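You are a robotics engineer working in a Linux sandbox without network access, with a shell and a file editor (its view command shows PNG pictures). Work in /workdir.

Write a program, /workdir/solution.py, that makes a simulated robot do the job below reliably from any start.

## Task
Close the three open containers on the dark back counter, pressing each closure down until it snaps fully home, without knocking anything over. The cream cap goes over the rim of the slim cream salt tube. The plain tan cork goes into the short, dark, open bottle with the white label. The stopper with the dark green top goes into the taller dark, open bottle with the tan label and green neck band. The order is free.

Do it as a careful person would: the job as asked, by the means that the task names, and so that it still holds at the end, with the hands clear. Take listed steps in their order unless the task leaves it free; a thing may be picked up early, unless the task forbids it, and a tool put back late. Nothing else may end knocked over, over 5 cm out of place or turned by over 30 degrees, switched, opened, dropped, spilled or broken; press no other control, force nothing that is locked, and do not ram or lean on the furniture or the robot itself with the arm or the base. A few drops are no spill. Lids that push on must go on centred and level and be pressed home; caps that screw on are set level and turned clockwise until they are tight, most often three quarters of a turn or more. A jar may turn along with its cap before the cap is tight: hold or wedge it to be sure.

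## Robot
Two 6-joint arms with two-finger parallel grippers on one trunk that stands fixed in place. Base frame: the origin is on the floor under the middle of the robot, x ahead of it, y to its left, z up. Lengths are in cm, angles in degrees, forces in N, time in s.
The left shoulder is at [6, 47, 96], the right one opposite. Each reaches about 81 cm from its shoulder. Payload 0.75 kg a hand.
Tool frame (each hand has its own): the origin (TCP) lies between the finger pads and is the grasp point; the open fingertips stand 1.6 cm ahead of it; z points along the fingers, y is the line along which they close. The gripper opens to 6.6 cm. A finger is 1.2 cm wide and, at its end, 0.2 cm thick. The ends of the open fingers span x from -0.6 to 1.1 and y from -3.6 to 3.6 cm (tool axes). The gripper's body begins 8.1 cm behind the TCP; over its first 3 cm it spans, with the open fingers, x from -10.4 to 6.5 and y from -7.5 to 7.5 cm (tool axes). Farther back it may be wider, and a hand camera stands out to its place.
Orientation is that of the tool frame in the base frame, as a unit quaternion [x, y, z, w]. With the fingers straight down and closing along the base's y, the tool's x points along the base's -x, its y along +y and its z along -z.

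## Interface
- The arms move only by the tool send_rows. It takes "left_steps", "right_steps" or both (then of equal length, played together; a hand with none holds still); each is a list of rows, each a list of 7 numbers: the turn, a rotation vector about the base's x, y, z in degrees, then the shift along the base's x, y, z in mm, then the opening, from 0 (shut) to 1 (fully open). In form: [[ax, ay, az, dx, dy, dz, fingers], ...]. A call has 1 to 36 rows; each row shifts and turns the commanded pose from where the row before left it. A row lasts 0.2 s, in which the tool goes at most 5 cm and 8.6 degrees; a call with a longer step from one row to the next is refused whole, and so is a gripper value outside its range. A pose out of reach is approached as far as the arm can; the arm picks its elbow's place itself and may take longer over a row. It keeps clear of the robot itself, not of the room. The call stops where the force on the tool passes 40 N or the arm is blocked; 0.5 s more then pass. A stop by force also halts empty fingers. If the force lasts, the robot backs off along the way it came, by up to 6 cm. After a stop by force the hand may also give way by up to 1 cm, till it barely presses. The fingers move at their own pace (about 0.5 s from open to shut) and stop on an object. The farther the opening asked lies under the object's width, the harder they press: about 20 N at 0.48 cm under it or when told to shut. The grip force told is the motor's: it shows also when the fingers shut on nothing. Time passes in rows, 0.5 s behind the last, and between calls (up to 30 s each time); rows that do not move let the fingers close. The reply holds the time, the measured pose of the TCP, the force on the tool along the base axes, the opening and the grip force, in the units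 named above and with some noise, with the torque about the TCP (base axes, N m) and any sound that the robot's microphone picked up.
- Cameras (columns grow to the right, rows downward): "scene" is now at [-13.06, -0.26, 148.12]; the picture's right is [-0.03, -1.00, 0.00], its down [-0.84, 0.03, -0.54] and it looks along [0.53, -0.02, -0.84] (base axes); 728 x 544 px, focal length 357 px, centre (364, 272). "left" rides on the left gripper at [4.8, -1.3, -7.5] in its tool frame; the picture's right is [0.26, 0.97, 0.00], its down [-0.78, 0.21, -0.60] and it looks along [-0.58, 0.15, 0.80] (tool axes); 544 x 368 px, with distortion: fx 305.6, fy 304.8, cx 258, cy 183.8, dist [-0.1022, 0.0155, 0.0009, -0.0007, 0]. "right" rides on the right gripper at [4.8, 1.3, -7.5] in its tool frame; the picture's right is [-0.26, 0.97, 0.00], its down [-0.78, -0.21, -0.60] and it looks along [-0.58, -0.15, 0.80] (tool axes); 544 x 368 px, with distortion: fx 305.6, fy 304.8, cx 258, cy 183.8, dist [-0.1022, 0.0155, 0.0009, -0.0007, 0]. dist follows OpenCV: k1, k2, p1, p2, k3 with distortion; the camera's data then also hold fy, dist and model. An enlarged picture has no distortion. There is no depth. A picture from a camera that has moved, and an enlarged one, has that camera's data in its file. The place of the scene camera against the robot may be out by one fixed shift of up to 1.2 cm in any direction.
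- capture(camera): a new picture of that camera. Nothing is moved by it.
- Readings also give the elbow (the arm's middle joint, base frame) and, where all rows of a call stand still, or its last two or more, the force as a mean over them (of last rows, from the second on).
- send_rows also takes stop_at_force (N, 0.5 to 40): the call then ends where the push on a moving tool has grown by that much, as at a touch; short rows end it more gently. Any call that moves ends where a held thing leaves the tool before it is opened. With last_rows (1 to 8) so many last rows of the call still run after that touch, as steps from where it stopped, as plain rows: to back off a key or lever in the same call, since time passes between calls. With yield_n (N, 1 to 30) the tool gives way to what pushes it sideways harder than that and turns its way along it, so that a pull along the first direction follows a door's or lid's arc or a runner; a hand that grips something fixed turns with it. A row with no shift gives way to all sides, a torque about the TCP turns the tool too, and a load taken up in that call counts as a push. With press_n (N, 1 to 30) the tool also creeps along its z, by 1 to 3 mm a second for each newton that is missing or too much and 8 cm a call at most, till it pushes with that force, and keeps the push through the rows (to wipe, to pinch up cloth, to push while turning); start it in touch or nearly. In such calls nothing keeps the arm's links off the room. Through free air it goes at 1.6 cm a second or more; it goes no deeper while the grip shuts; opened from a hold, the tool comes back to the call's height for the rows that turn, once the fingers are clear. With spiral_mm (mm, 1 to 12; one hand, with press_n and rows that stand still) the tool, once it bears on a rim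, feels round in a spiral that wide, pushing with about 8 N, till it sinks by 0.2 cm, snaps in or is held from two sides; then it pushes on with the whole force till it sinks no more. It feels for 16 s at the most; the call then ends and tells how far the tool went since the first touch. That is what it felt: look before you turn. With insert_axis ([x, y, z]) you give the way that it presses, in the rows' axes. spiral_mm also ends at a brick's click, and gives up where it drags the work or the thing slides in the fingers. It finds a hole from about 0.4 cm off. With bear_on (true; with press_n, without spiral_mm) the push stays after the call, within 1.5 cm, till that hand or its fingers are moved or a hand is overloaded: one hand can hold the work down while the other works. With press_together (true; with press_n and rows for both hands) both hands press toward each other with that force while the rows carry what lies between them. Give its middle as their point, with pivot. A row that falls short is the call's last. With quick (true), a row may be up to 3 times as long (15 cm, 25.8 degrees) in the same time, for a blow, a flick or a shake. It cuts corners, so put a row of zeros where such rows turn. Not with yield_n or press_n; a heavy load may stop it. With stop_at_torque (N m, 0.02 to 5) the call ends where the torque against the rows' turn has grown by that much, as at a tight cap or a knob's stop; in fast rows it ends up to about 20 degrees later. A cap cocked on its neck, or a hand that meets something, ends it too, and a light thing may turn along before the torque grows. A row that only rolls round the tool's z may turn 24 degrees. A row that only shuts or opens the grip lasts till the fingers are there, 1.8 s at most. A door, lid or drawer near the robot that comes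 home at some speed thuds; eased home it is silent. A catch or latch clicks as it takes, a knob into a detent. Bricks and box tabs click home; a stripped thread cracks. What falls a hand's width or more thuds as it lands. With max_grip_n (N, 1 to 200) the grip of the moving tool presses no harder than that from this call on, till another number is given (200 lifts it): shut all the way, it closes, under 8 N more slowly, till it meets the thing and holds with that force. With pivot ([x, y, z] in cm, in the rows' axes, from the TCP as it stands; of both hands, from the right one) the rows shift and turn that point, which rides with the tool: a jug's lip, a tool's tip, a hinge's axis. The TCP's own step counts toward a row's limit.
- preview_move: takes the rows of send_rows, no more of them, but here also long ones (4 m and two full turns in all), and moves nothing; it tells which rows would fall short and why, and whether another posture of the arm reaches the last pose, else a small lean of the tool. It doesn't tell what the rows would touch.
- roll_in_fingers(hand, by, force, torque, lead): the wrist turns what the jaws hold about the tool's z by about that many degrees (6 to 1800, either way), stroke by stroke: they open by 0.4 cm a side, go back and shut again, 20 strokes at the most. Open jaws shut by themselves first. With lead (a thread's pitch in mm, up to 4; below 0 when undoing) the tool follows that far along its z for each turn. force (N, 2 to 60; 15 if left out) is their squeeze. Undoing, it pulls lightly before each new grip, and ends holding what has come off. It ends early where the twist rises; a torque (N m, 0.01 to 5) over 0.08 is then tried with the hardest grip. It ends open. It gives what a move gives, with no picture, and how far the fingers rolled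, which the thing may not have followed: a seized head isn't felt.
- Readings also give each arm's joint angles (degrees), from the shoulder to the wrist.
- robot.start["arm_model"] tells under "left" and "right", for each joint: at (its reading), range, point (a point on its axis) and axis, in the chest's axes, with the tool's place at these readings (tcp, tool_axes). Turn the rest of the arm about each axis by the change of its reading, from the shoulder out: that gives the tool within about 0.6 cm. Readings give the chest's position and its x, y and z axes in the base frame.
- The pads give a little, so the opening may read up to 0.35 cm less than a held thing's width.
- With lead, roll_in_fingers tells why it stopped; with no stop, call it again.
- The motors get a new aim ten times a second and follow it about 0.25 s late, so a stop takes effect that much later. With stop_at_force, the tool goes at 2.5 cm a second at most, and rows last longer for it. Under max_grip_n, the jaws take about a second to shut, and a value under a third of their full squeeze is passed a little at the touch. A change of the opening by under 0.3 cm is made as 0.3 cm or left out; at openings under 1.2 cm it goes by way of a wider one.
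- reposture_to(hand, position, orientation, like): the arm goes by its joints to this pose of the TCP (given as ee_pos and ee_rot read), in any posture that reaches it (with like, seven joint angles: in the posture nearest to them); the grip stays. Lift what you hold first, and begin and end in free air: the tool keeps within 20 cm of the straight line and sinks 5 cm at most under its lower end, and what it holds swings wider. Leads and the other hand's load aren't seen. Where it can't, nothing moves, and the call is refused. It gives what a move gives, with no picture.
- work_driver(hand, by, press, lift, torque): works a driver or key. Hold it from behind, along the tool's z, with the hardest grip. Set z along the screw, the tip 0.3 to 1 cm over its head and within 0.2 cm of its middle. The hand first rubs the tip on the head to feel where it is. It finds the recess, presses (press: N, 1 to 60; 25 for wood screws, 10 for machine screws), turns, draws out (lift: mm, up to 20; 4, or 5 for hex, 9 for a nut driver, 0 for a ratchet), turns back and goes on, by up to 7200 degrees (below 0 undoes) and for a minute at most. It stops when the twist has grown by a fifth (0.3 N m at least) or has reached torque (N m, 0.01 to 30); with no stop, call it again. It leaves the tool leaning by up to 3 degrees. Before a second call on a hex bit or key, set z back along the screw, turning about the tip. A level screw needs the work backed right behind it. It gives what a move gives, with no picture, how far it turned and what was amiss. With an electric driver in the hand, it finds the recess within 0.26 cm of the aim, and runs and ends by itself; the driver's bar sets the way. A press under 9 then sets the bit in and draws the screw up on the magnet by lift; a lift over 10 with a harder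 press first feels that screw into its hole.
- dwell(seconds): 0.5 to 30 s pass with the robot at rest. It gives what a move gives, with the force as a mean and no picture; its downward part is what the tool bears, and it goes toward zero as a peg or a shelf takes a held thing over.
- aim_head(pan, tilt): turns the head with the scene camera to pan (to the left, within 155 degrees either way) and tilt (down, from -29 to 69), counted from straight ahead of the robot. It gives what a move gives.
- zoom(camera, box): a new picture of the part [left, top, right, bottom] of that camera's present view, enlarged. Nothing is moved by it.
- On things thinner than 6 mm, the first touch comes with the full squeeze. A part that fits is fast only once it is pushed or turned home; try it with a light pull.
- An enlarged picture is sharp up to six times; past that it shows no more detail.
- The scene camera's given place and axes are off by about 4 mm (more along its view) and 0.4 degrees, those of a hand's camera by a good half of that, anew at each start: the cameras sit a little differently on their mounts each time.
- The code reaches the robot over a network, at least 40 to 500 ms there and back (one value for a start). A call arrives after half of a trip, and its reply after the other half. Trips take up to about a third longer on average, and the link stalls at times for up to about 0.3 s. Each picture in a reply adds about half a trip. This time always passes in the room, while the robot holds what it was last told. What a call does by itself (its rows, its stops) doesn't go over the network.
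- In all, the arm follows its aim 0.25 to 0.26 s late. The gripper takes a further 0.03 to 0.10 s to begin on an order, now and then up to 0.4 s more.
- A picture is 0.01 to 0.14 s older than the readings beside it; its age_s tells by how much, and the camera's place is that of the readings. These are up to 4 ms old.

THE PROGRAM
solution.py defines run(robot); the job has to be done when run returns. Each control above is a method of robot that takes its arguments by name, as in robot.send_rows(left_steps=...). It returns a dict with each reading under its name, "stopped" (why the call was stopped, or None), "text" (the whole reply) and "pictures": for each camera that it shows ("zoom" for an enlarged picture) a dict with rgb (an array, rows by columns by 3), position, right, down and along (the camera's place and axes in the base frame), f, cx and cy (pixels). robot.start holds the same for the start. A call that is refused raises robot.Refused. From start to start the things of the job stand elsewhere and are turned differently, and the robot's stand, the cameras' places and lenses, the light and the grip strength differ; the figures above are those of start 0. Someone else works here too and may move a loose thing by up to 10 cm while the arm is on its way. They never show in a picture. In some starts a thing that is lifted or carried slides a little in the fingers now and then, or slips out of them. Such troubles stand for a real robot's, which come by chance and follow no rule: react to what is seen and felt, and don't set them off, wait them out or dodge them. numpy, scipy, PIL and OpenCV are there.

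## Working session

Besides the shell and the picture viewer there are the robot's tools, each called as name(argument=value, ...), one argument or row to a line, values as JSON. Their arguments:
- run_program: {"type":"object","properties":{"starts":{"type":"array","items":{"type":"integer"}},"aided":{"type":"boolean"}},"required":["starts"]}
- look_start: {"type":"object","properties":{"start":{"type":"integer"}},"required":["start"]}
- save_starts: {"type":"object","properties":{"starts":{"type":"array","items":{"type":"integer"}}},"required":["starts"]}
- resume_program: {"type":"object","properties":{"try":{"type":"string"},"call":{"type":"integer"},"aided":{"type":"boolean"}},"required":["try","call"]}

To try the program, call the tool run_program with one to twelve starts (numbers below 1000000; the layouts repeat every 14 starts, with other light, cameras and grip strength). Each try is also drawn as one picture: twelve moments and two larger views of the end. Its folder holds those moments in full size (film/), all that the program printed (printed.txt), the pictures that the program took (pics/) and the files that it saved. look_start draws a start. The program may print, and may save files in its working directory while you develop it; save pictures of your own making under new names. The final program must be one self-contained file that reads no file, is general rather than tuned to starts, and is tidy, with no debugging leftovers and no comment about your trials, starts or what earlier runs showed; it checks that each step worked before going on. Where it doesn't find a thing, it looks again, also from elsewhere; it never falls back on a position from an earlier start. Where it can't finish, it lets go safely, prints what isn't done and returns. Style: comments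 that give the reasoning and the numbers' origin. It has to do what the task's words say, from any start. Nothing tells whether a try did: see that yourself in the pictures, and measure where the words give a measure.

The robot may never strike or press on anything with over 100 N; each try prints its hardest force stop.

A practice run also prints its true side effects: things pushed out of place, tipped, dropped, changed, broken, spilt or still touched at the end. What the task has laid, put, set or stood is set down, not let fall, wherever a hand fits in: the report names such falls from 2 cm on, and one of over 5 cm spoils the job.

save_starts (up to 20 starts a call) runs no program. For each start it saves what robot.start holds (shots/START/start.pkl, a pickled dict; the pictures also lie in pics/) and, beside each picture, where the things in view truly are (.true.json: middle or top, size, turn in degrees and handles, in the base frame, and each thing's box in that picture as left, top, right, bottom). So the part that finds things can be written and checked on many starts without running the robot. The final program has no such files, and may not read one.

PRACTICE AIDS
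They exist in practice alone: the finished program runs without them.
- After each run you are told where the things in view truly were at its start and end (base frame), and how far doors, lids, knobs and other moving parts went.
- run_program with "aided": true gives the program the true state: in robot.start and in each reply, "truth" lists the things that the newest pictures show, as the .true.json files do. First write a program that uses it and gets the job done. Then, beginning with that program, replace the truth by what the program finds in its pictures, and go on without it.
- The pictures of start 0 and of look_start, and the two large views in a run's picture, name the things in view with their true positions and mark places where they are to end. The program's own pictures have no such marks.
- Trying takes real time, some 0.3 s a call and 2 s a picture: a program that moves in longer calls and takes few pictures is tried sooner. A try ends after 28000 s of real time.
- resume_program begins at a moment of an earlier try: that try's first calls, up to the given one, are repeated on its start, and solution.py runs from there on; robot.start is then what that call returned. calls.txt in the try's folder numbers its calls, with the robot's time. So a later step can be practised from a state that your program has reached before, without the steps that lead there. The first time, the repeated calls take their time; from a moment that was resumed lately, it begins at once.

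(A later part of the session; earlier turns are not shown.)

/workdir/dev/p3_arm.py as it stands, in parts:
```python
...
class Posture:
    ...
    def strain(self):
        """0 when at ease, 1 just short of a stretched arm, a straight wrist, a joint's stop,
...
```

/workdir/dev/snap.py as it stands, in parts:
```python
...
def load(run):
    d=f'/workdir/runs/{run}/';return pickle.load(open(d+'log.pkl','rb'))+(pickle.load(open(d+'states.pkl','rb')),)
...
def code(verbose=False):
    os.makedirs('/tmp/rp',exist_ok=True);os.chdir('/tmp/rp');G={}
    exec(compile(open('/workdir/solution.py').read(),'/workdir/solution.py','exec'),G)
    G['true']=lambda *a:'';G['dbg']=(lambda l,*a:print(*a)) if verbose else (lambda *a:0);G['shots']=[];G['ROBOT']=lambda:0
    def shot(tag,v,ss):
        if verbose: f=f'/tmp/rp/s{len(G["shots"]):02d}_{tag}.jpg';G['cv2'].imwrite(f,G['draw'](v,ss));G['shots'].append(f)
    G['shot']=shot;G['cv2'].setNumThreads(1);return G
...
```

```bash
cd /workdir/dev; cat > jt.py <<'E'
from snap import *
G=code()
for a in sys.argv[1:]:
    if '_' in a: st,log,_=load(a);continue
    n=int(a);c,kw,r=log[n-1]
    if c!='send_rows': continue
    s='left' if 'left_steps' in kw else 'right'
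    p=G['Posture'](np.array([6,47*(1 if s=='left' else -1),96.]),G['Pose'](r[s+'_ee_pos'],G['Rotation'].from_quat(r[s+'_ee_rot']).as_matrix()))
    print(n,r[s+'_ee_pos'],G['yt'](p.tool.R),r[s+'_joint angles'],'reach %.1f strain %.2f'%(p.reach,p.strain()),r[s+'_wrist_force'],[l[62:] for l in r['text'].split('\n') if 'reach' in l])
E
python3 jt.py 023_start29 197 610 023_start34 186 228 685 448 451 023_start39 274; sed -n '/^ *\[3\(2[0-9]\|3[0-9]\|4[0-9]\)\]/p' ../runs/023_start28/dbg.txt | cut -c1-100 | tail -26; grep -E 'drop|mouth' ../runs/023_start28/dbg.txt | sed -n '9,32p' | sed 's/grip.*//; s/mouth.* st/m/' | xargs
```

```text
197 [23.39, 17.59, 81.6] -27/34 [73.3, 10.2, 0.0, 141.5, -83.4, 24.5, -59.1] reach 25.5 strain 0.50 [-4.7, 9.9, 6.0] ["2 (row 2: the arm would meet the robot's body; short by 0.3 cm and 0.0 degrees)"]
610 [24.64, 16.34, 81.05] -28/35 [71.5, 13.1, 0.0, 139.0, -88.1, 23.6, 123.7] reach 26.7 strain 0.54 [-5.5, 9.8, 6.7] ["3 (row 3: the arm would meet the robot's body; short by 0.4 cm and 0.0 degrees)"]
186 [28.08, 7.88, 81.98] 36/36 [74.7, 38.6, 0.0, 87.1, -35.1, 72.3, -55.7] reach 47.8 strain 0.05 [1.2, -3.9, 4.8] ["2 (row 2: the arm would meet the robot's body; short by 0.5 cm and 0.0 degrees)"]
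228 [25.87, -14.37, 81.34] -33/33 [74.4, 27.9, 0.0, 108.3, -36.6, 60.6, -45.0] reach 40.1 strain 0.06 [0.3, 5.4, 5.1] [" 3 (row 3: the arm would meet the robot's body; short by 0.6 cm and 0.0 degrees)"]
685 [23.36, -13.21, 82.98] -36/44 [81.8, 32.2, 0.0, 102.2, -39.9, 74.6, 140.6] reach 42.5 strain 0.56 [0.9, 5.1, 5.8] [" 5 (row 5: the arm would meet the robot's body; short by 0.7 cm and 0.0 degrees)"]
448 [39.48, 8.14, 83.94] -147/32 [37.9, 46.9, 0.0, 65.3, 30.8, 80.9, 65.3] reach 54.0 strain 0.28 [-20.2, 10.3, 19.1] []
451 [39.89, 6.36, 83.85] -138/31 [39.2, 46.3, 0.0, 66.0, 31.4, 75.4, 65.5] reach 53.8 strain 0.25 [-5.7, 3.6, -0.5] []
274 [29.75, 5.84, 81.62] 25/35 [73.7, 39.0, 0.0, 86.7, -38.2, 65.8, -65.3] reach 47.9 strain 0.07 [-1.2, -0.4, 5.9] ["3 (row 3: the arm would meet the robot's body; short by 0.9 cm and 1.0 degrees)"]
  [320] lower miss0.07 [ 0.08 -0.08  0.23] [-0.1 -0.4  2.7]
  [321] lower miss0.05 [-0.03  0.    0.11] [-16.7  12.2  -0.4]
  [322] lower miss0.05 [-0.02  0.    0.11] [-9.5  7.   0.1]
  [323] lower miss0.02 [ 0.06 -0.04  0.26] [-21.2  15.7   0. ]
  [325] drop [ 0.15 -0.13  0.01] [-3.9  1.3  5.6]
[333] RIM cap
 [335] mouth 0.94/129 0.97/102 1.00/156 1.00/53 st [ 0.3  -0.19  0.71] lean1.1 grip [0.69 0.03 2.15]
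  [335] lower miss0.20 [ 0.3  -0.19  0.71] [ 19.6 -15.4  -1.6]
  [336] lower miss0.06 [ 0.17 -0.12  0.7 ] [10.3 -8.5 -3. ]
  [337] lower miss0.03 [ 0.11 -0.05  0.65] [ 11.5 -10.7  -2.4]
  [338] lower miss0.03 [ 0.1  -0.06  0.66] [10.9 -8.2 -0.2]
  [339] lower miss0.02 [ 0.1  -0.07  0.66] [ 5.8 -3.3  0.5]
  [340] lower miss0.05 [ 0.16 -0.09  0.67] [ 15.5 -10.3   0.3]
  [341] lower miss0.09 [ 0.03 -0.03  0.62] [ 5.5 -4.2 -1.6]
  [342] lower miss0.08 [ 0.04 -0.03  0.62] [ 1.7 -0.7 -0.2]
  [343] lower miss0.08 [ 0.04 -0.03  0.62] [-9.3  6.5 -0.4]
  [344] lower miss0.07 [ 0.05 -0.04  0.63] [-17.3  11.6   1. ]
  [345] lower miss0.11 [ 0.22 -0.09  0.67] [-8.5  6.7  2.8]
  [346] lower miss0.04 [ 0.15 -0.08  0.64] [-19.  13.   1.]
  [347] lower miss0.02 [ 0.13 -0.08  0.65] [-16.4  13.    1.8]
  [348] lower miss0.02 [ 0.1  -0.09  0.64] [ 3.5 -1.5  5. ]
  [349] lower miss0.08 [ 0.15 -0.16  0.66] [ 5.8 -3.2  4.6]
[318] m [-0.02 -0.02 0.5 ] lean0.4 [325] drop [ 0.15 -0.13 0.01] [-3.9 1.3 5.6] [335] m [ 0.3 -0.19 0.71] lean1.1 [354] drop [-0.06 0.02 0.04] [-8.6 6.6 7.3] [364] m [ 0.12 -0.13 0.53] lean0.5 [416] drop [ 0.05 0.07 -0.04] [-3.4 3.3 3.2] [424] m [ 0.26 -0.21 0.64] lean0.9 [440] drop [ 0.18 -0.05 -0.04] [-12.7 9.8 8.7] [450] m [ 0.25 -0.06 0.54] lean0.6 [467] drop [ 0.01 -0.07 -0.01] [-18.3 13.7 5.8] [483] m [0.22 3.66 3.77] lean3.5 [486] m [0.07 0.14 2.59] lean2.0 [494] m [ 0.07 -0.14 0.77] lean0.4 [511] drop [ 0.09 -0.04 -0.01] [-10.6 8.4 6.6] [520] m [ 0.28 -0.11 0.35] lean0.2 [523] drop [-0.07 0.12 0.05] [-8. 7.5 -1.3] [528] m [0.03 0.04 0.59] lean0.5 [544] drop [ 0.06 -0.06 -0.02] [-16.2 12.8 6.2] [553] m [ 0.16 -0.05 0.05] lean0.9 [555] drop [ 0.16 -0.02 -0.02] [-2.5 0.9 -0.9] [560] m [ 0.23 -0.12 0.44] lean0.4 [578] drop [ 0.05 -0.16 -0.03] [ 0.5 -0.8 8. ] [592] m [-1.07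 3.25 4.12] lean3.0 [595] m [ 0.03 -0.16 2.66] lean2.8
```

```bash
cd /workdir; wc -l dev/p?_*.py; cat dev/build.py
```

```text
  338 dev/p1_geo.py
  261 dev/p2_vis.py
  330 dev/p3_arm.py
  252 dev/p4_scene.py
  235 dev/p5_plan.py
  337 dev/p6_task.py
 1753 total
import sys
final=len(sys.argv)>1
parts=[open(f'/workdir/dev/{f}.py').read().strip('\n') for f in ('p1_geo','p2_vis','p3_arm','p4_scene','p5_plan','p6_task')]
src='\n\n\n'.join(parts)+'\n'
if final: src=''.join(l for l in src.splitlines(True) if not l.rstrip().endswith('#D'))
else: src+='\nrun2=run\n'+open('/workdir/dev/dbg.py').read()
open('/workdir/solution.py','w').write(src);compile(src,'s','exec');print(len(src.splitlines()),'lines')
```

```bash
cd /workdir/dev; cat p1_geo.py p2_vis.py
```

```text
import itertools

import cv2
import numpy as np
from scipy.spatial import KDTree
from scipy.spatial.transform import Rotation

UP = np.array([0.0, 0.0, 1.0])
COUNTER_Z = 74.0  # height of the counter top above the floor
MIDDLE = np.array([41.0, 0.0, COUNTER_Z])  # of the part of the counter that the arms reach


# ---------------------------------------------------------------- geometry

def unit(v):
    v = np.asarray(v, float)
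    return v / np.maximum(np.linalg.norm(v, axis=-1, keepdims=True), 1e-12)


def norm(v):
    return np.linalg.norm(v, axis=-1)


def lattice(*axes):
    return np.stack(np.meshgrid(*axes, indexing="ij"), -1).astype(float)


def cube(reach, step):
    steps = step * np.arange(-round(reach / step), round(reach / step) + 1)
    return lattice(steps, steps, steps).reshape(-1, 3)


def filled(low, high, step):
    """Points all through a box."""
    return lattice(*[np.linspace(a, b, int((b - a) / step) + 1)
                     for a, b in zip(low, high)]).reshape(-1, 3)


def turned(rotvec):
    return cv2.Rodrigues(np.asarray(rotvec, float))[0]


def about_up(degrees):
    return turned(UP * np.radians(degrees))


def turn_of(matrix):
    return Rotation.from_matrix(matrix).as_rotvec()


def angle(a, b):
    """Between two unit vectors, in degrees."""
    return np.degrees(np.arccos(np.clip(np.dot(a, b), -1, 1)))


def heading(v):
    return np.degrees(np.arctan2(v[1], v[0]))


def swing(a, b):
    """Rotation vector of the shortest turn from direction a to direction b."""
    axis = np.cross(a, b)
    return unit(axis) * np.arctan2(norm(axis), np.dot(a, b))


class Pose:
    """A rigid placement: origin p, and axes as the columns of R."""

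    def __init__(self, p, R=None):
        self.p = np.array(p, float)
        self.R = np.eye(3) if R is None else np.array(R, float)

    def __matmul__(self, other):
        return Pose(self.world(other.p), self.R @ other.R)

    @property
    def z(self):
        return self.R[:, 2]

    def world(self, x):
        return np.asarray(x) @ self.R.T + self.p

    def local(self, x):
        return (np.asarray(x) - self.p) @ self.R

    def inv(self):
        return Pose(-self.p @ self.R, self.R.T)

    def moved(self, shift, turn=(0, 0, 0)):
        """Shifted, and turned about its own origin, both in the outer frame's axes."""
        return Pose(self.p + shift, turned(turn) @ self.R)

    def way_to(self, other):
        return other.p - self.p, turn_of(other.R @ self.R.T)

    def toward(self, other, share):
        shift, turn = self.way_to(other)
        return self.moved(share * shift, share * turn)


def box_distance(x, low, high):
    out = np.maximum(np.asarray(low) - x, x - np.asarray(high))
    return norm(np.maximum(out, 0)) + np.minimum(out.max(-1), 0)


def rod_distance(x, a, b):
    share = np.clip((x - a) @ (b - a) / np.dot(b - a, b - a), 0, 1)
    return norm(x - a - share[..., None] * (b - a))


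def in_sight(points, eye, distance, margin):
    """Which points' rays to the eye miss a body, given by its distance function."""
    ray = unit(eye - points)
    end = norm(eye - points) - 3.5  # the last stretch lies in the camera's own housing
    run = np.full(len(points), 0.1)
    free = np.ones(len(points), bool)
    while True:
        live = np.flatnonzero(free & (run < end))
        if not len(live):
            return free
        d = distance(points[live] + run[live, None] * ray[live])
        free[live] = d > margin
        run[live] += np.maximum(0.7 * d, 0.15)


class Shape:
    """A solid of revolution about z, standing on z = 0.

    The rows run from the foot up the outside and over the top. Each holds a radius, a
    height, whether that circle shows as a line even off the outline, and the paint of
    the band up to the next row.
    """

    def __init__(self, *rows):
        r, h, self.crease, self.paint = zip(*rows)
        self.r, self.h = np.array(r, float), np.array(h, float)
        self.normal = unit(np.c_[np.diff(self.h), -np.diff(self.r)])
        self.radius, self.height = self.r.max(), self.h.max()
        self.outside = slice(np.flatnonzero(self.h == 0)[-1], self.h.argmax() + 1)

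    def radius_at(self, h):
        return np.interp(h, self.h[self.outside], self.r[self.outside])

    def distance(self, x):
        h = x[..., 2]
        side = np.hypot(x[..., 0], x[..., 1]) - self.radius_at(h)
        end = np.maximum(-h, h - self.height)
        return np.where((side > 0) & (end > 0), np.hypot(side, end), np.maximum(side, end))

    def ring(self, i, share, angles):
        """Points at the given angles, that share of the way along band i."""
        r = self.r[i] + share * (self.r[i + 1] - self.r[i])
        h = self.h[i] + share * (self.h[i + 1] - self.h[i])
        return np.stack(np.broadcast_arrays(r * np.cos(angles), r * np.sin(angles), h), -1)

    def shares(self, i, step):
        length = np.hypot(self.r[i + 1] - self.r[i], self.h[i + 1] - self.h[i])
        count = max(1, int(length / step))
        return (np.arange(count) + 0.5) / count

    def edges(self, eye, step):
        """Points and tangents of the outline and the creases, as seen from the eye."""
        bearing = np.arctan2(eye[1], eye[0])
        # Band i faces the eye where a[i] * cos(angle - bearing) + b[i] is positive.
        a = self.normal[:, 0] * np.hypot(eye[0], eye[1])
        b = self.normal[:, 1] * (eye[2] - self.h[:-1]) - self.normal[:, 0] * self.r[:-1]
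        points, tangents = [], []
        for i in range(len(a)):
            if abs(b[i]) < a[i]:
                for side in bearing + np.array([1, -1]) * np.arccos(-b[i] / a[i]):
                    points.append(self.ring(i, self.shares(i, step), side))
                    tangents.append(unit(points[-1] - self.ring(i, 0.0, side)))
            if i > 0:
                count = 2 * max(4, int(np.pi * self.r[i] / step))
                angles = (np.arange(count) + 0.5) * 2 * np.pi / count
                below, above = (a[j] * np.cos(angles) + b[j] > 0 for j in (i - 1, i))
                angles = bearing + angles[below | above if self.crease[i] else below ^ above]
                points.append(self.ring(i, 0.0, angles))
                tangents.append(np.c_[-np.sin(angles), np.cos(angles), 0 * angles])
        points, tangents = np.vstack(points), np.vstack(tangents)
        seen = in_sight(points, eye, self.distance, -0.01)
        return points[seen], tangents[seen]

    def patches(self, eye, step):
        """Points of the painted surface that face the eye, and their paints."""
        points, paints = [], []
        for i, (out, up) in enumerate(self.normal):
            for share in self.shares(i, step) if self.paint[i] else ():
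                count = max(6, int(2 * np.pi * self.ring(i, share, 0.0)[0] / step))
                angles = np.arange(count) * 2 * np.pi / count
                ring = self.ring(i, share, angles)
                normals = np.c_[out * np.cos(angles), out * np.sin(angles), 0 * angles + up]
                points.append(ring[(normals * unit(eye - ring)).sum(1) > 0.25])
                paints += [self.paint[i]] * len(points[-1])
        points = np.vstack(points)
        seen = in_sight(points, eye, self.distance, -0.01)
        return points[seen], np.array(paints, int)[seen]


# Paints, numbered by their channel in View.features (0 and 1 hold the edges).
PLAIN, CREAM, CORK, GREEN, GLASS = 0, 2, 3, 4, 5

# Profiles, measured by fitting outlines to enlarged pictures from several sides.
SHAPES = {
    "tall": Shape((0, 0, 0, PLAIN), (2.99, 0, 0, PLAIN), (3.12, 0.4, 0, GLASS),
                  (3.12, 12.38, 0, GLASS), (2.8, 13.48, 0, GLASS), (2.1, 14.41, 0, GLASS),
                  (1.4, 15.18, 0, GLASS), (1.25, 15.68, 0, GLASS), (1.25, 18.0, 0, PLAIN),
                  (1.289, 18.04, 1, GREEN), (1.289, 20.92, 1, PLAIN), (1.24, 21.0, 0, PLAIN),
                  (0.936, 21.0, 1, PLAIN), (0.936, 18, 0, PLAIN)),
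    "short": Shape((0, 0, 0, PLAIN), (3.35, 0, 0, PLAIN), (3.39, 0.4, 0, GLASS),
                   (3.39, 11.17, 0, GLASS), (3.2, 12.17, 0, GLASS), (2.6, 12.81, 0, GLASS),
                   (1.5, 13.14, 0, GLASS), (1.25, 13.52, 0, GLASS), (1.25, 16.15, 1, PLAIN),
                   (0.939, 16.15, 1, PLAIN), (0.939, 13, 0, PLAIN)),
    "tube": Shape((0, 0, 0, PLAIN), (1.207, 0, 0, CREAM), (1.207, 8.78, 0, PLAIN),
                  (1.1, 8.78, 0, PLAIN), (1.1, 0.2, 0, PLAIN)),
    "cork": Shape((0, 0, 0, CORK), (0.89, 0, 0, CORK), (0.935, 1.65, 0, PLAIN),
                  (1.19, 1.65, 0, CORK), (1.19, 2.84, 0, PLAIN), (1.1, 2.99, 0, CORK),
                  (0, 2.99, 0, PLAIN)),
    "stopper": Shape((0, 0, 0, CORK), (0.89, 0, 0, CORK), (0.935, 1.67, 0, PLAIN),
                     (1.422, 1.67, 0, GREEN), (1.422, 2.88, 0, PLAIN), (1.27, 3.0, 0, GREEN),
                     (0, 3.0, 0, PLAIN)),
    "cap": Shape((0, 1.8, 0, PLAIN), (1.25, 1.8, 0, PLAIN), (1.25, 0, 0, CREAM),
                 (1.464, 0, 0, CREAM), (1.464, 1.87, 0, PLAIN), (1.42, 1.94, 0, CREAM),
                 (0, 1.94, 0, PLAIN)),
}


class Thing:
    """A closure or a container; its pose is that of the middle of its foot."""

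    def __init__(self, name, pose):
        self.name, self.shape, self.pose = name, SHAPES[name], pose

    def at_height(self, h):
        return self.pose.world(UP * h)

    @property
    def middle(self):
        return self.at_height(self.shape.height / 2)

    @property
    def top(self):
        return self.at_height(self.shape.height)

    @property
    def lean(self):
        return angle(self.pose.z, UP)

    def distance(self, x):
        return self.shape.distance(self.pose.local(x))

    def skin(self):
        """Points all over the outside, at most 2 cm apart."""
        heights = np.linspace(0, self.shape.height, int(self.shape.height / 1.5) + 2)
        h, angles = lattice(heights, np.radians(range(0, 360, 30))).reshape(-1, 2).T
        r = self.shape.radius_at(h)
        return self.pose.world(np.c_[r * np.cos(angles), r * np.sin(angles), h])

    def lowest(self):
        return min(self.skin(), key=lambda point: point[2])

    def way_onto(self, spot):
        """The shift that rests it, turned as it is, on that spot."""
        return spot - np.r_[self.middle[:2], self.lowest()[2]]

    def edges(self, eye, step):
        return self.shape.edges(self.pose.local(eye), step)

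    def patches(self, eye):
        return self.shape.patches(self.pose.local(eye), 0.25 * self.shape.radius)


class Gripper:
    """The hand's solid in the tool frame, from its data sheet and pictures of its outline."""

    TIP = np.array([0.3, 0.0, 1.6])  # midway between the fingers' ends
    BOXES = (((-2.7, -7.5, -11.2), (2.2, 7.5, -7.6)),     # finger rail
             ((2.0, -2.6, -9.2), (6.5, 2.6, -6.8)),       # hand camera
             ((-10.6, -2.6, -13.5), (-2.5, 2.6, -8.1)),   # bracket opposite the camera
             ((-3.3, -3.3, -23.0), (3.3, 3.3, -11.0)))    # wrist
    CORNERS = np.vstack([TIP] + [lattice(*np.linspace(*box, 3).T).reshape(-1, 3) for box in BOXES])

    def __init__(self, pose, gap):
        self.pose, self.gap = pose, gap

    @property
    def top(self):
        return self.pose.p

    @staticmethod
    def section(back):
        """A finger's x from, x to, y from and y to (y from its end's inner edge) that far
        back from its end. It tapers, and toes in so that only the end touches."""
        return (np.maximum(-0.2 - 0.36 * back, -2.7), 0.8 + 0.2 * back,
                0.1 * back, np.minimum(0.15 + 0.433 * back, 2.8))

    def distance(self, x):
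        x = self.pose.local(x)
        f = np.stack([x[..., 0], abs(x[..., 1]) - self.gap / 2, x[..., 2]], -1)
        back = self.TIP[2] - f[..., 2]
        x0, x1, y0, y1 = self.section(np.clip(back, 0, 7))
        taper = 0.92 * np.max([x0 - f[..., 0], f[..., 0] - x1, y0 - f[..., 1],
                               f[..., 1] - y1, -back, back - 7], 0)
        root = box_distance(f, (-2.7, 0.55, -8.1), (2.8, 2.8, -3.9))
        return np.min([taper, root] + [box_distance(x, *box) for box in self.BOXES], 0)

    def edges(self, eye, step):
        """The three edges of each finger's last 3 cm that outline it for its own camera."""
        lines = []
        back = np.arange(0.1, 3, step)
        x0, x1, y0, y1 = self.section(back)
        across = np.arange(-0.1, 0.75, step / 2)
        for side in (1, -1):
            lines += [np.c_[x0, side * (self.gap / 2 + y0), self.TIP[2] - back],
                      np.c_[x1, side * (self.gap / 2 + y1), self.TIP[2] - back],
                      np.c_[across, 0 * across + side * self.gap / 2, 0 * across + self.TIP[2]]]
        return np.vstack(lines), np.vstack([unit(np.gradient(line, axis=0)) for line in lines])

    def patches(self, eye):
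        """None: the fingers' grey is too like the counter."""
        return np.zeros((0, 3)), np.zeros(0, int)


# The wine cooler at the counter's right end, from the point of the floor under its door's left
# edge. It was measured in pictures from several places, and is given 1 cm to spare.
COOLER = np.vstack([filled(*box, 2.5) for box in (
    ((-1, -38, 78), (-1, 1, 121)),         # door
    ((-1, 1, 78), (19, 1, 121)),           # side
    ((-4.5, -3.5, 91), (-4.5, -1, 108)),   # handle
    ((10, 0, 123), (10, 70, 126)))])       # edge of the shelf that runs on over the counter


def cooler_frame(out):
    """Points round the middle of the door's black frame, or that far (cm) out from it."""
    along, side = np.linspace(-0.9, 0.9, 25), np.ones(25)
    square = np.vstack([np.c_[along, side], np.c_[along, -side],
                        np.c_[side, along], np.c_[-side, along]])
    return np.c_[np.zeros(len(square)), [-19.3, 97.6] + square * np.add([17.5, 20.4], out)]
# ------------------------------------------------------------------ vision

def ramp(x, zero, one):
    return np.clip((x - zero) / (one - zero), 0, 1)


def sample(image, uv, border=cv2.BORDER_CONSTANT):
    uv = uv.astype(np.float32)
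    return cv2.remap(image, uv[..., 0], uv[..., 1], cv2.INTER_LINEAR, borderMode=border)


def opponent(rgb):
    """Brightness, red against green, and green against blue."""
    return np.dstack([rgb.mean(2), rgb[..., 0] - rgb[..., 1], rgb[..., 1] - rgb[..., 2]])


def slack(shift, turn):
    """How far a pose may be off, as standard deviations in cm and degrees."""
    return np.r_[np.ones(3) * shift, np.radians(np.ones(3) * turn)] + 1e-6


class View:
    """An enlarged, hence undistorted, picture from a camera that rides on a rig (the head
    or a hand). Correcting the rig's pose corrects the picture's."""

    def __init__(self, picture, rig, mount):
        self.rgb = picture["rgb"].astype(np.float32) + 8  # the offset tames grain in the dark
        self.f, self.centre = picture["f"], np.array([picture["cx"], picture["cy"]])
        self.size = np.array(self.rgb.shape[1::-1])
        self.rig, self.mount = rig, mount
        self.tone = self.toned(self.rgb)
        self.shrunk = {}

    @staticmethod
    def toned(rgb):
        """Smoothed colour in which hue counts extra, for brown glass on a brown counter."""
        return cv2.GaussianBlur(opponent(rgb) * np.float32([1, 1.5, 1.5]), (0, 0), 1.0)

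    @property
    def pose(self):
        return self.rig.pose @ self.mount

    def project(self, x):
        x = self.pose.local(x)
        return self.centre + self.f * x[..., :2] / np.maximum(x[..., 2:], 0.1)

    def shows(self, uv):
        return ((uv > 3) & (uv < self.size - 4)).all(-1)

    def pixel(self, x):
        """The size of a pixel at that point, in cm."""
        return max(self.pose.local(x)[2], 3.0) / self.f

    def normals(self, points, tangents):
        along = unit(self.project(points + 0.01 * tangents) - self.project(points))
        return along[..., ::-1] * [-1, 1]

    def features(self, scale):
        if scale not in self.shrunk:
            self.shrunk[scale] = self.make_features(scale)
        return self.shrunk[scale]

    def make_features(self, scale):
        """The picture shrunk by scale, as six channels: edge direction (as cosine and sine
        of twice its angle, fading where the edge is faint) and likeness to each paint."""
        rgb = cv2.resize(self.rgb, None, fx=scale, fy=scale, interpolation=cv2.INTER_AREA)
        gy, gx = np.gradient(self.toned(np.sqrt(rgb)), axis=(0, 1))  # the root evens out grain
        xx, yy, xy = (gx * gx).sum(2), (gy * gy).sum(2), (gx * gy).sum(2)
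        # Dividing by the strength round about leaves an edge's crest above its flanks;
        # 0.05 is the gradient of the counter's mottle.
        total = 0.5 * (xx + yy + cv2.dilate(xx + yy, np.ones((3, 3)))) + 0.05 ** 2
        # Log colour against the counter's takes out the light and the camera's cast.
        # Typical values: cream (1.2, -0.08, 0.09) or in shade (0.1, -0.08, 0.22), cork
        # (0.6, 0.17, 0.38), green (-0.2, -0.25, 0.06) or with sheen (0.3, -0.1, 0.03), and
        # brown glass (0.2, 0, 0.1); the counter itself varies by (0.5, 0.04, 0.03).
        colour = opponent(np.log(cv2.GaussianBlur(rgb, (0, 0), 0.8))) - self.rig.counter_colour
        light, red, yellow = colour.transpose(2, 0, 1)
        cream = ramp(light + 3 * yellow, 0.3, 0.65) * ramp(red, 0.04, -0.02)
        cork = ramp(yellow, 0.12, 0.24) * ramp(red, 0.0, 0.08) * ramp(red, 0.5, 0.35)
        green = ramp(red, -0.03, -0.18) * ramp(yellow, -0.05, 0.0) * ramp(light, 0.9, 0.5)
        glass = ramp(yellow, 0.015, 0.05) * ramp(red, -0.15, -0.08) * ramp(light, -0.7, -0.3)
        return np.dstack([(xx - yy) / total, 2 * xy / total,
                          cream, cork, green, glass]).astype(np.float32)

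    def snap(self, uv, normals, reach):
        """For each point, the offset along its normal to the best edge within reach (both
        in pixels), and a weight that is 0 where there is none."""
        steps = np.arange(-reach - 1, reach + 1.1, 0.5)
        lines = uv[:, None] + steps[:, None] * normals[:, None]
        beside = (normals[:, ::-1] * [-2, 2])[:, None]
        profile = np.mean([sample(self.tone, lines + k * beside, cv2.BORDER_REPLICATE)
                           for k in (-1, 0, 1)], 0)
        slope = norm(profile[:, 2:] - profile[:, :-2])
        before, here, after, steps = slope[:, :-2], slope[:, 1:-1], slope[:, 2:], steps[2:-2]
        merit = (here >= before) * (here > after) * np.sqrt(here)
        best = (merit * np.exp(-0.5 * (steps / reach) ** 2)).argmax(1)
        a, b, c, found = (m[np.arange(len(uv)), best] for m in (before, here, after, merit > 0))
        offset = steps[best] + 0.25 * (a - c) / np.minimum(a - 2 * b + c, -1e-6)
        weight = found * ramp(b, 0.8, 2.5) * self.shows(uv)  # grain alone gives slopes under 1
        return np.where(weight > 0, offset, 0), weight


class Sight:
    """What one view should show of one body, with the parts hidden by others left out."""

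    def __init__(self, view, body, blockers=(), above=-np.inf):
        self.view, self.body = view, body
        self.blockers = [b for b in blockers if b is not body]
        self.above = above
        self.pixel = view.pixel(body.top)
        self.step = max(0.1, 3 * self.pixel)
        points, tangents = body.edges(view.pose.p, self.step)
        keep = self.visible(points)
        self.share = keep.sum() / max(1, (points[:, 2] > above).sum())
        self.points, self.tangents = points[keep], tangents[keep]

    def visible(self, points):
        world = self.body.pose.world(points)
        keep = self.view.shows(self.view.project(world)) & (points[:, 2] > self.above)
        for other in self.blockers:
            keep[keep] = in_sight(world[keep], self.view.pose.p, other.distance, 0.06)
        return keep

    def scale(self, grain):
        """The factor, in coarse steps, that shrinks the view to about grain cm a pixel."""
        return min(1.0, 2 ** (round(3 * np.log2(self.pixel / grain)) / 3))

    def outline(self):
        """World points, pixels and picture normals of the edges at the present poses."""
        world = self.body.pose.world(self.points)
        normals = self.view.normals(world, self.tangents @ self.body.pose.R.T)
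        return world, self.view.project(world), normals

    def template(self):
        """World points, each with the weights that turn View.features into a score: the
        first two channels sum to the edges' match and the others to the paints'."""
        world, _, normals = self.outline()
        nx, ny = normals.T
        edge = np.zeros((len(world), 6))
        edge[:, 0], edge[:, 1] = nx * nx - ny * ny, 2 * nx * ny
        points, paints = self.body.patches(self.view.pose.p)
        keep = self.visible(points)
        weights = np.vstack([edge / max(1, len(edge)),
                             np.eye(6)[paints[keep]] / max(1, keep.sum())])
        return np.vstack([world, self.body.pose.world(points[keep])]), weights

    def support(self):
        """The share of the outline that lies on an edge of the picture."""
        if not len(self.points):
            return 0.0
        near = max(1.0, 0.03 / self.pixel)  # the profiles are true to about 0.3 mm
        offset, weight = self.view.snap(*self.outline()[1:], 3 * near)
        return np.mean((abs(offset) < near) & (weight > 0.3))


def likeness(sums):
    """One score from 0 to 1 out of a template's channel sums: edges and paint must agree."""
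    return np.maximum(sums[..., :2].sum(-1), 0) * (0.25 + 0.75 * sums[..., 2:].sum(-1))


class Adjustment:
    """Gauss-Newton on the poses of the loose bodies, each held to its first pose by its slack."""

    def __init__(self, loose):
        self.bodies = list(loose)
        self.prior = np.diag(np.concatenate(list(loose.values())) ** -2.0)
        self.total = np.zeros(len(self.prior))

    def step(self, demands):
        """Each demand asks that world points of a sight move by offsets along picture normals."""
        left, right = self.prior.copy(), -self.prior @ self.total
        for sight, world, normals, offsets, weights in demands:
            camera = sight.view.pose
            x = camera.local(world)
            pull = np.c_[normals, -(normals * x[:, :2]).sum(1) / x[:, 2]]
            pull = (pull * sight.view.f / x[:, 2:]) @ camera.R.T
            jacobian = np.hstack([
                (int(body is sight.body) - int(body is sight.view.rig))
                * np.c_[pull, np.cross(world - body.pose.p, pull)] for body in self.bodies])
            left += jacobian.T @ (jacobian * weights[:, None])
            right += jacobian.T @ (weights * offsets)
        change = np.linalg.solve(left, right)
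        self.total += change
        for body, twist in zip(self.bodies, change.reshape(-1, 6)):
            body.pose = body.pose.moved(twist[:3], twist[3:])


def refine(sights, loose, reach=0.25):
    """Draw the outlines onto the pictures' edges, from up to reach (cm) away."""
    sights = [s for s in sights if len(s.points)]
    adjustment = Adjustment(loose)
    for cm in np.geomspace(reach, 0.05, 8):
        demands = []
        for sight in sights:
            pixels = max(2.0, cm / sight.pixel)
            world, uv, normals = sight.outline()
            offsets, weights = sight.view.snap(uv, normals, pixels)
            # Far edges are likely another thing's. Neighbours err alike, so a point
            # counts as no better than 1 pixel or 0.4 mm.
            weights /= (1 + (2.5 * offsets / pixels) ** 2) ** 2 * max(1, 0.04 / sight.pixel) ** 2
            demands.append((sight, world, normals, offsets, weights))
        adjustment.step(demands)


class Match:
    """The best place for the joint template of one view's sights, when it is slid over the
    picture by up to reach (cm), rolled (degrees) and resized."""

    def __init__(self, sights, reach, rolls=(0,), sizes=(1,)):
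        self.sights = [s for s in sights if len(s.points) >= 8]
        self.score, self.goals = 0.0, []
        if not self.sights:
            return
        typical = sorted(self.sights, key=lambda s: s.pixel)[len(self.sights) // 2]
        # The farther off the thing may be, the less exact its template: use coarser pixels.
        self.scale = scale = typical.scale(0.05 + 0.015 * typical.body.shape.radius + 0.03 * reach)
        span = int(reach / typical.pixel * scale) + 1
        world, weights = map(np.vstack, zip(*[s.template() for s in self.sights]))
        uv, weights = typical.view.project(world), np.float32(weights / len(self.sights))
        features = typical.view.features(scale)
        last = np.array(features.shape[1::-1]) - 1
        features = np.pad(features, ((span, span), (span, span), (0, 0)))
        middle, width = uv.mean(0), 2 * span + 1
        shifts = lattice(*[np.arange(-span, span + 1)] * 2)[..., ::-1]
        nearness = 1 - 0.15 * (norm(shifts) / span) ** 2  # a tie goes to the nearer match
        for roll, size in itertools.product(rolls, sizes):
            warp = size * about_up(roll)[:2, :2]
            spots = np.rint(((uv - middle) @ warp + middle + 0.5) * scale - 0.5).astype(int)
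            sums = np.zeros((width, width, 6), np.float32)
            for (u, v), weight in zip(np.clip(spots, 0, last), weights):
                sums += features[v:v + width, u:u + width] * weight
            score = likeness(sums) * nearness
            if score.max() > self.score:
                self.score = score.max()
                shift = middle + shifts.reshape(-1, 2)[score.argmax()] / scale
                self.goals = [(s.outline()[1] - middle) @ warp + shift for s in self.sights]

    def demands(self):
        for sight, goal in zip(self.sights, self.goals):
            world, now, _ = sight.outline()
            weight = np.full(len(world), 4 * self.scale ** 2 / len(world))  # half a grain
            for axis in np.eye(2):
                yield sight, world, np.tile(axis, (len(world), 1)), (goal - now) @ axis, weight


def follow(matches, loose):
    """Move the loose bodies so that they show where the matches found them."""
    adjustment = Adjustment(loose)
    for _ in range(3):
        adjustment.step([demand for match in matches for demand in match.demands()])


def scan(sight, shifts, grain):
    """The body's score at each of these shifts, which lie grain (cm) apart, in true perspective."""
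    world, weights = sight.template()
    scale, scores = sight.scale(grain), []
    for part in np.array_split(shifts, len(shifts) // 250 + 1):
        uv = (sight.view.project(world[:, None] + part) + 0.5) * scale - 0.5
        scores.append(likeness(np.einsum("psc,pc->sc", sample(sight.view.features(scale), uv),
                                         np.float32(weights))))
    return np.concatenate(scores)
```

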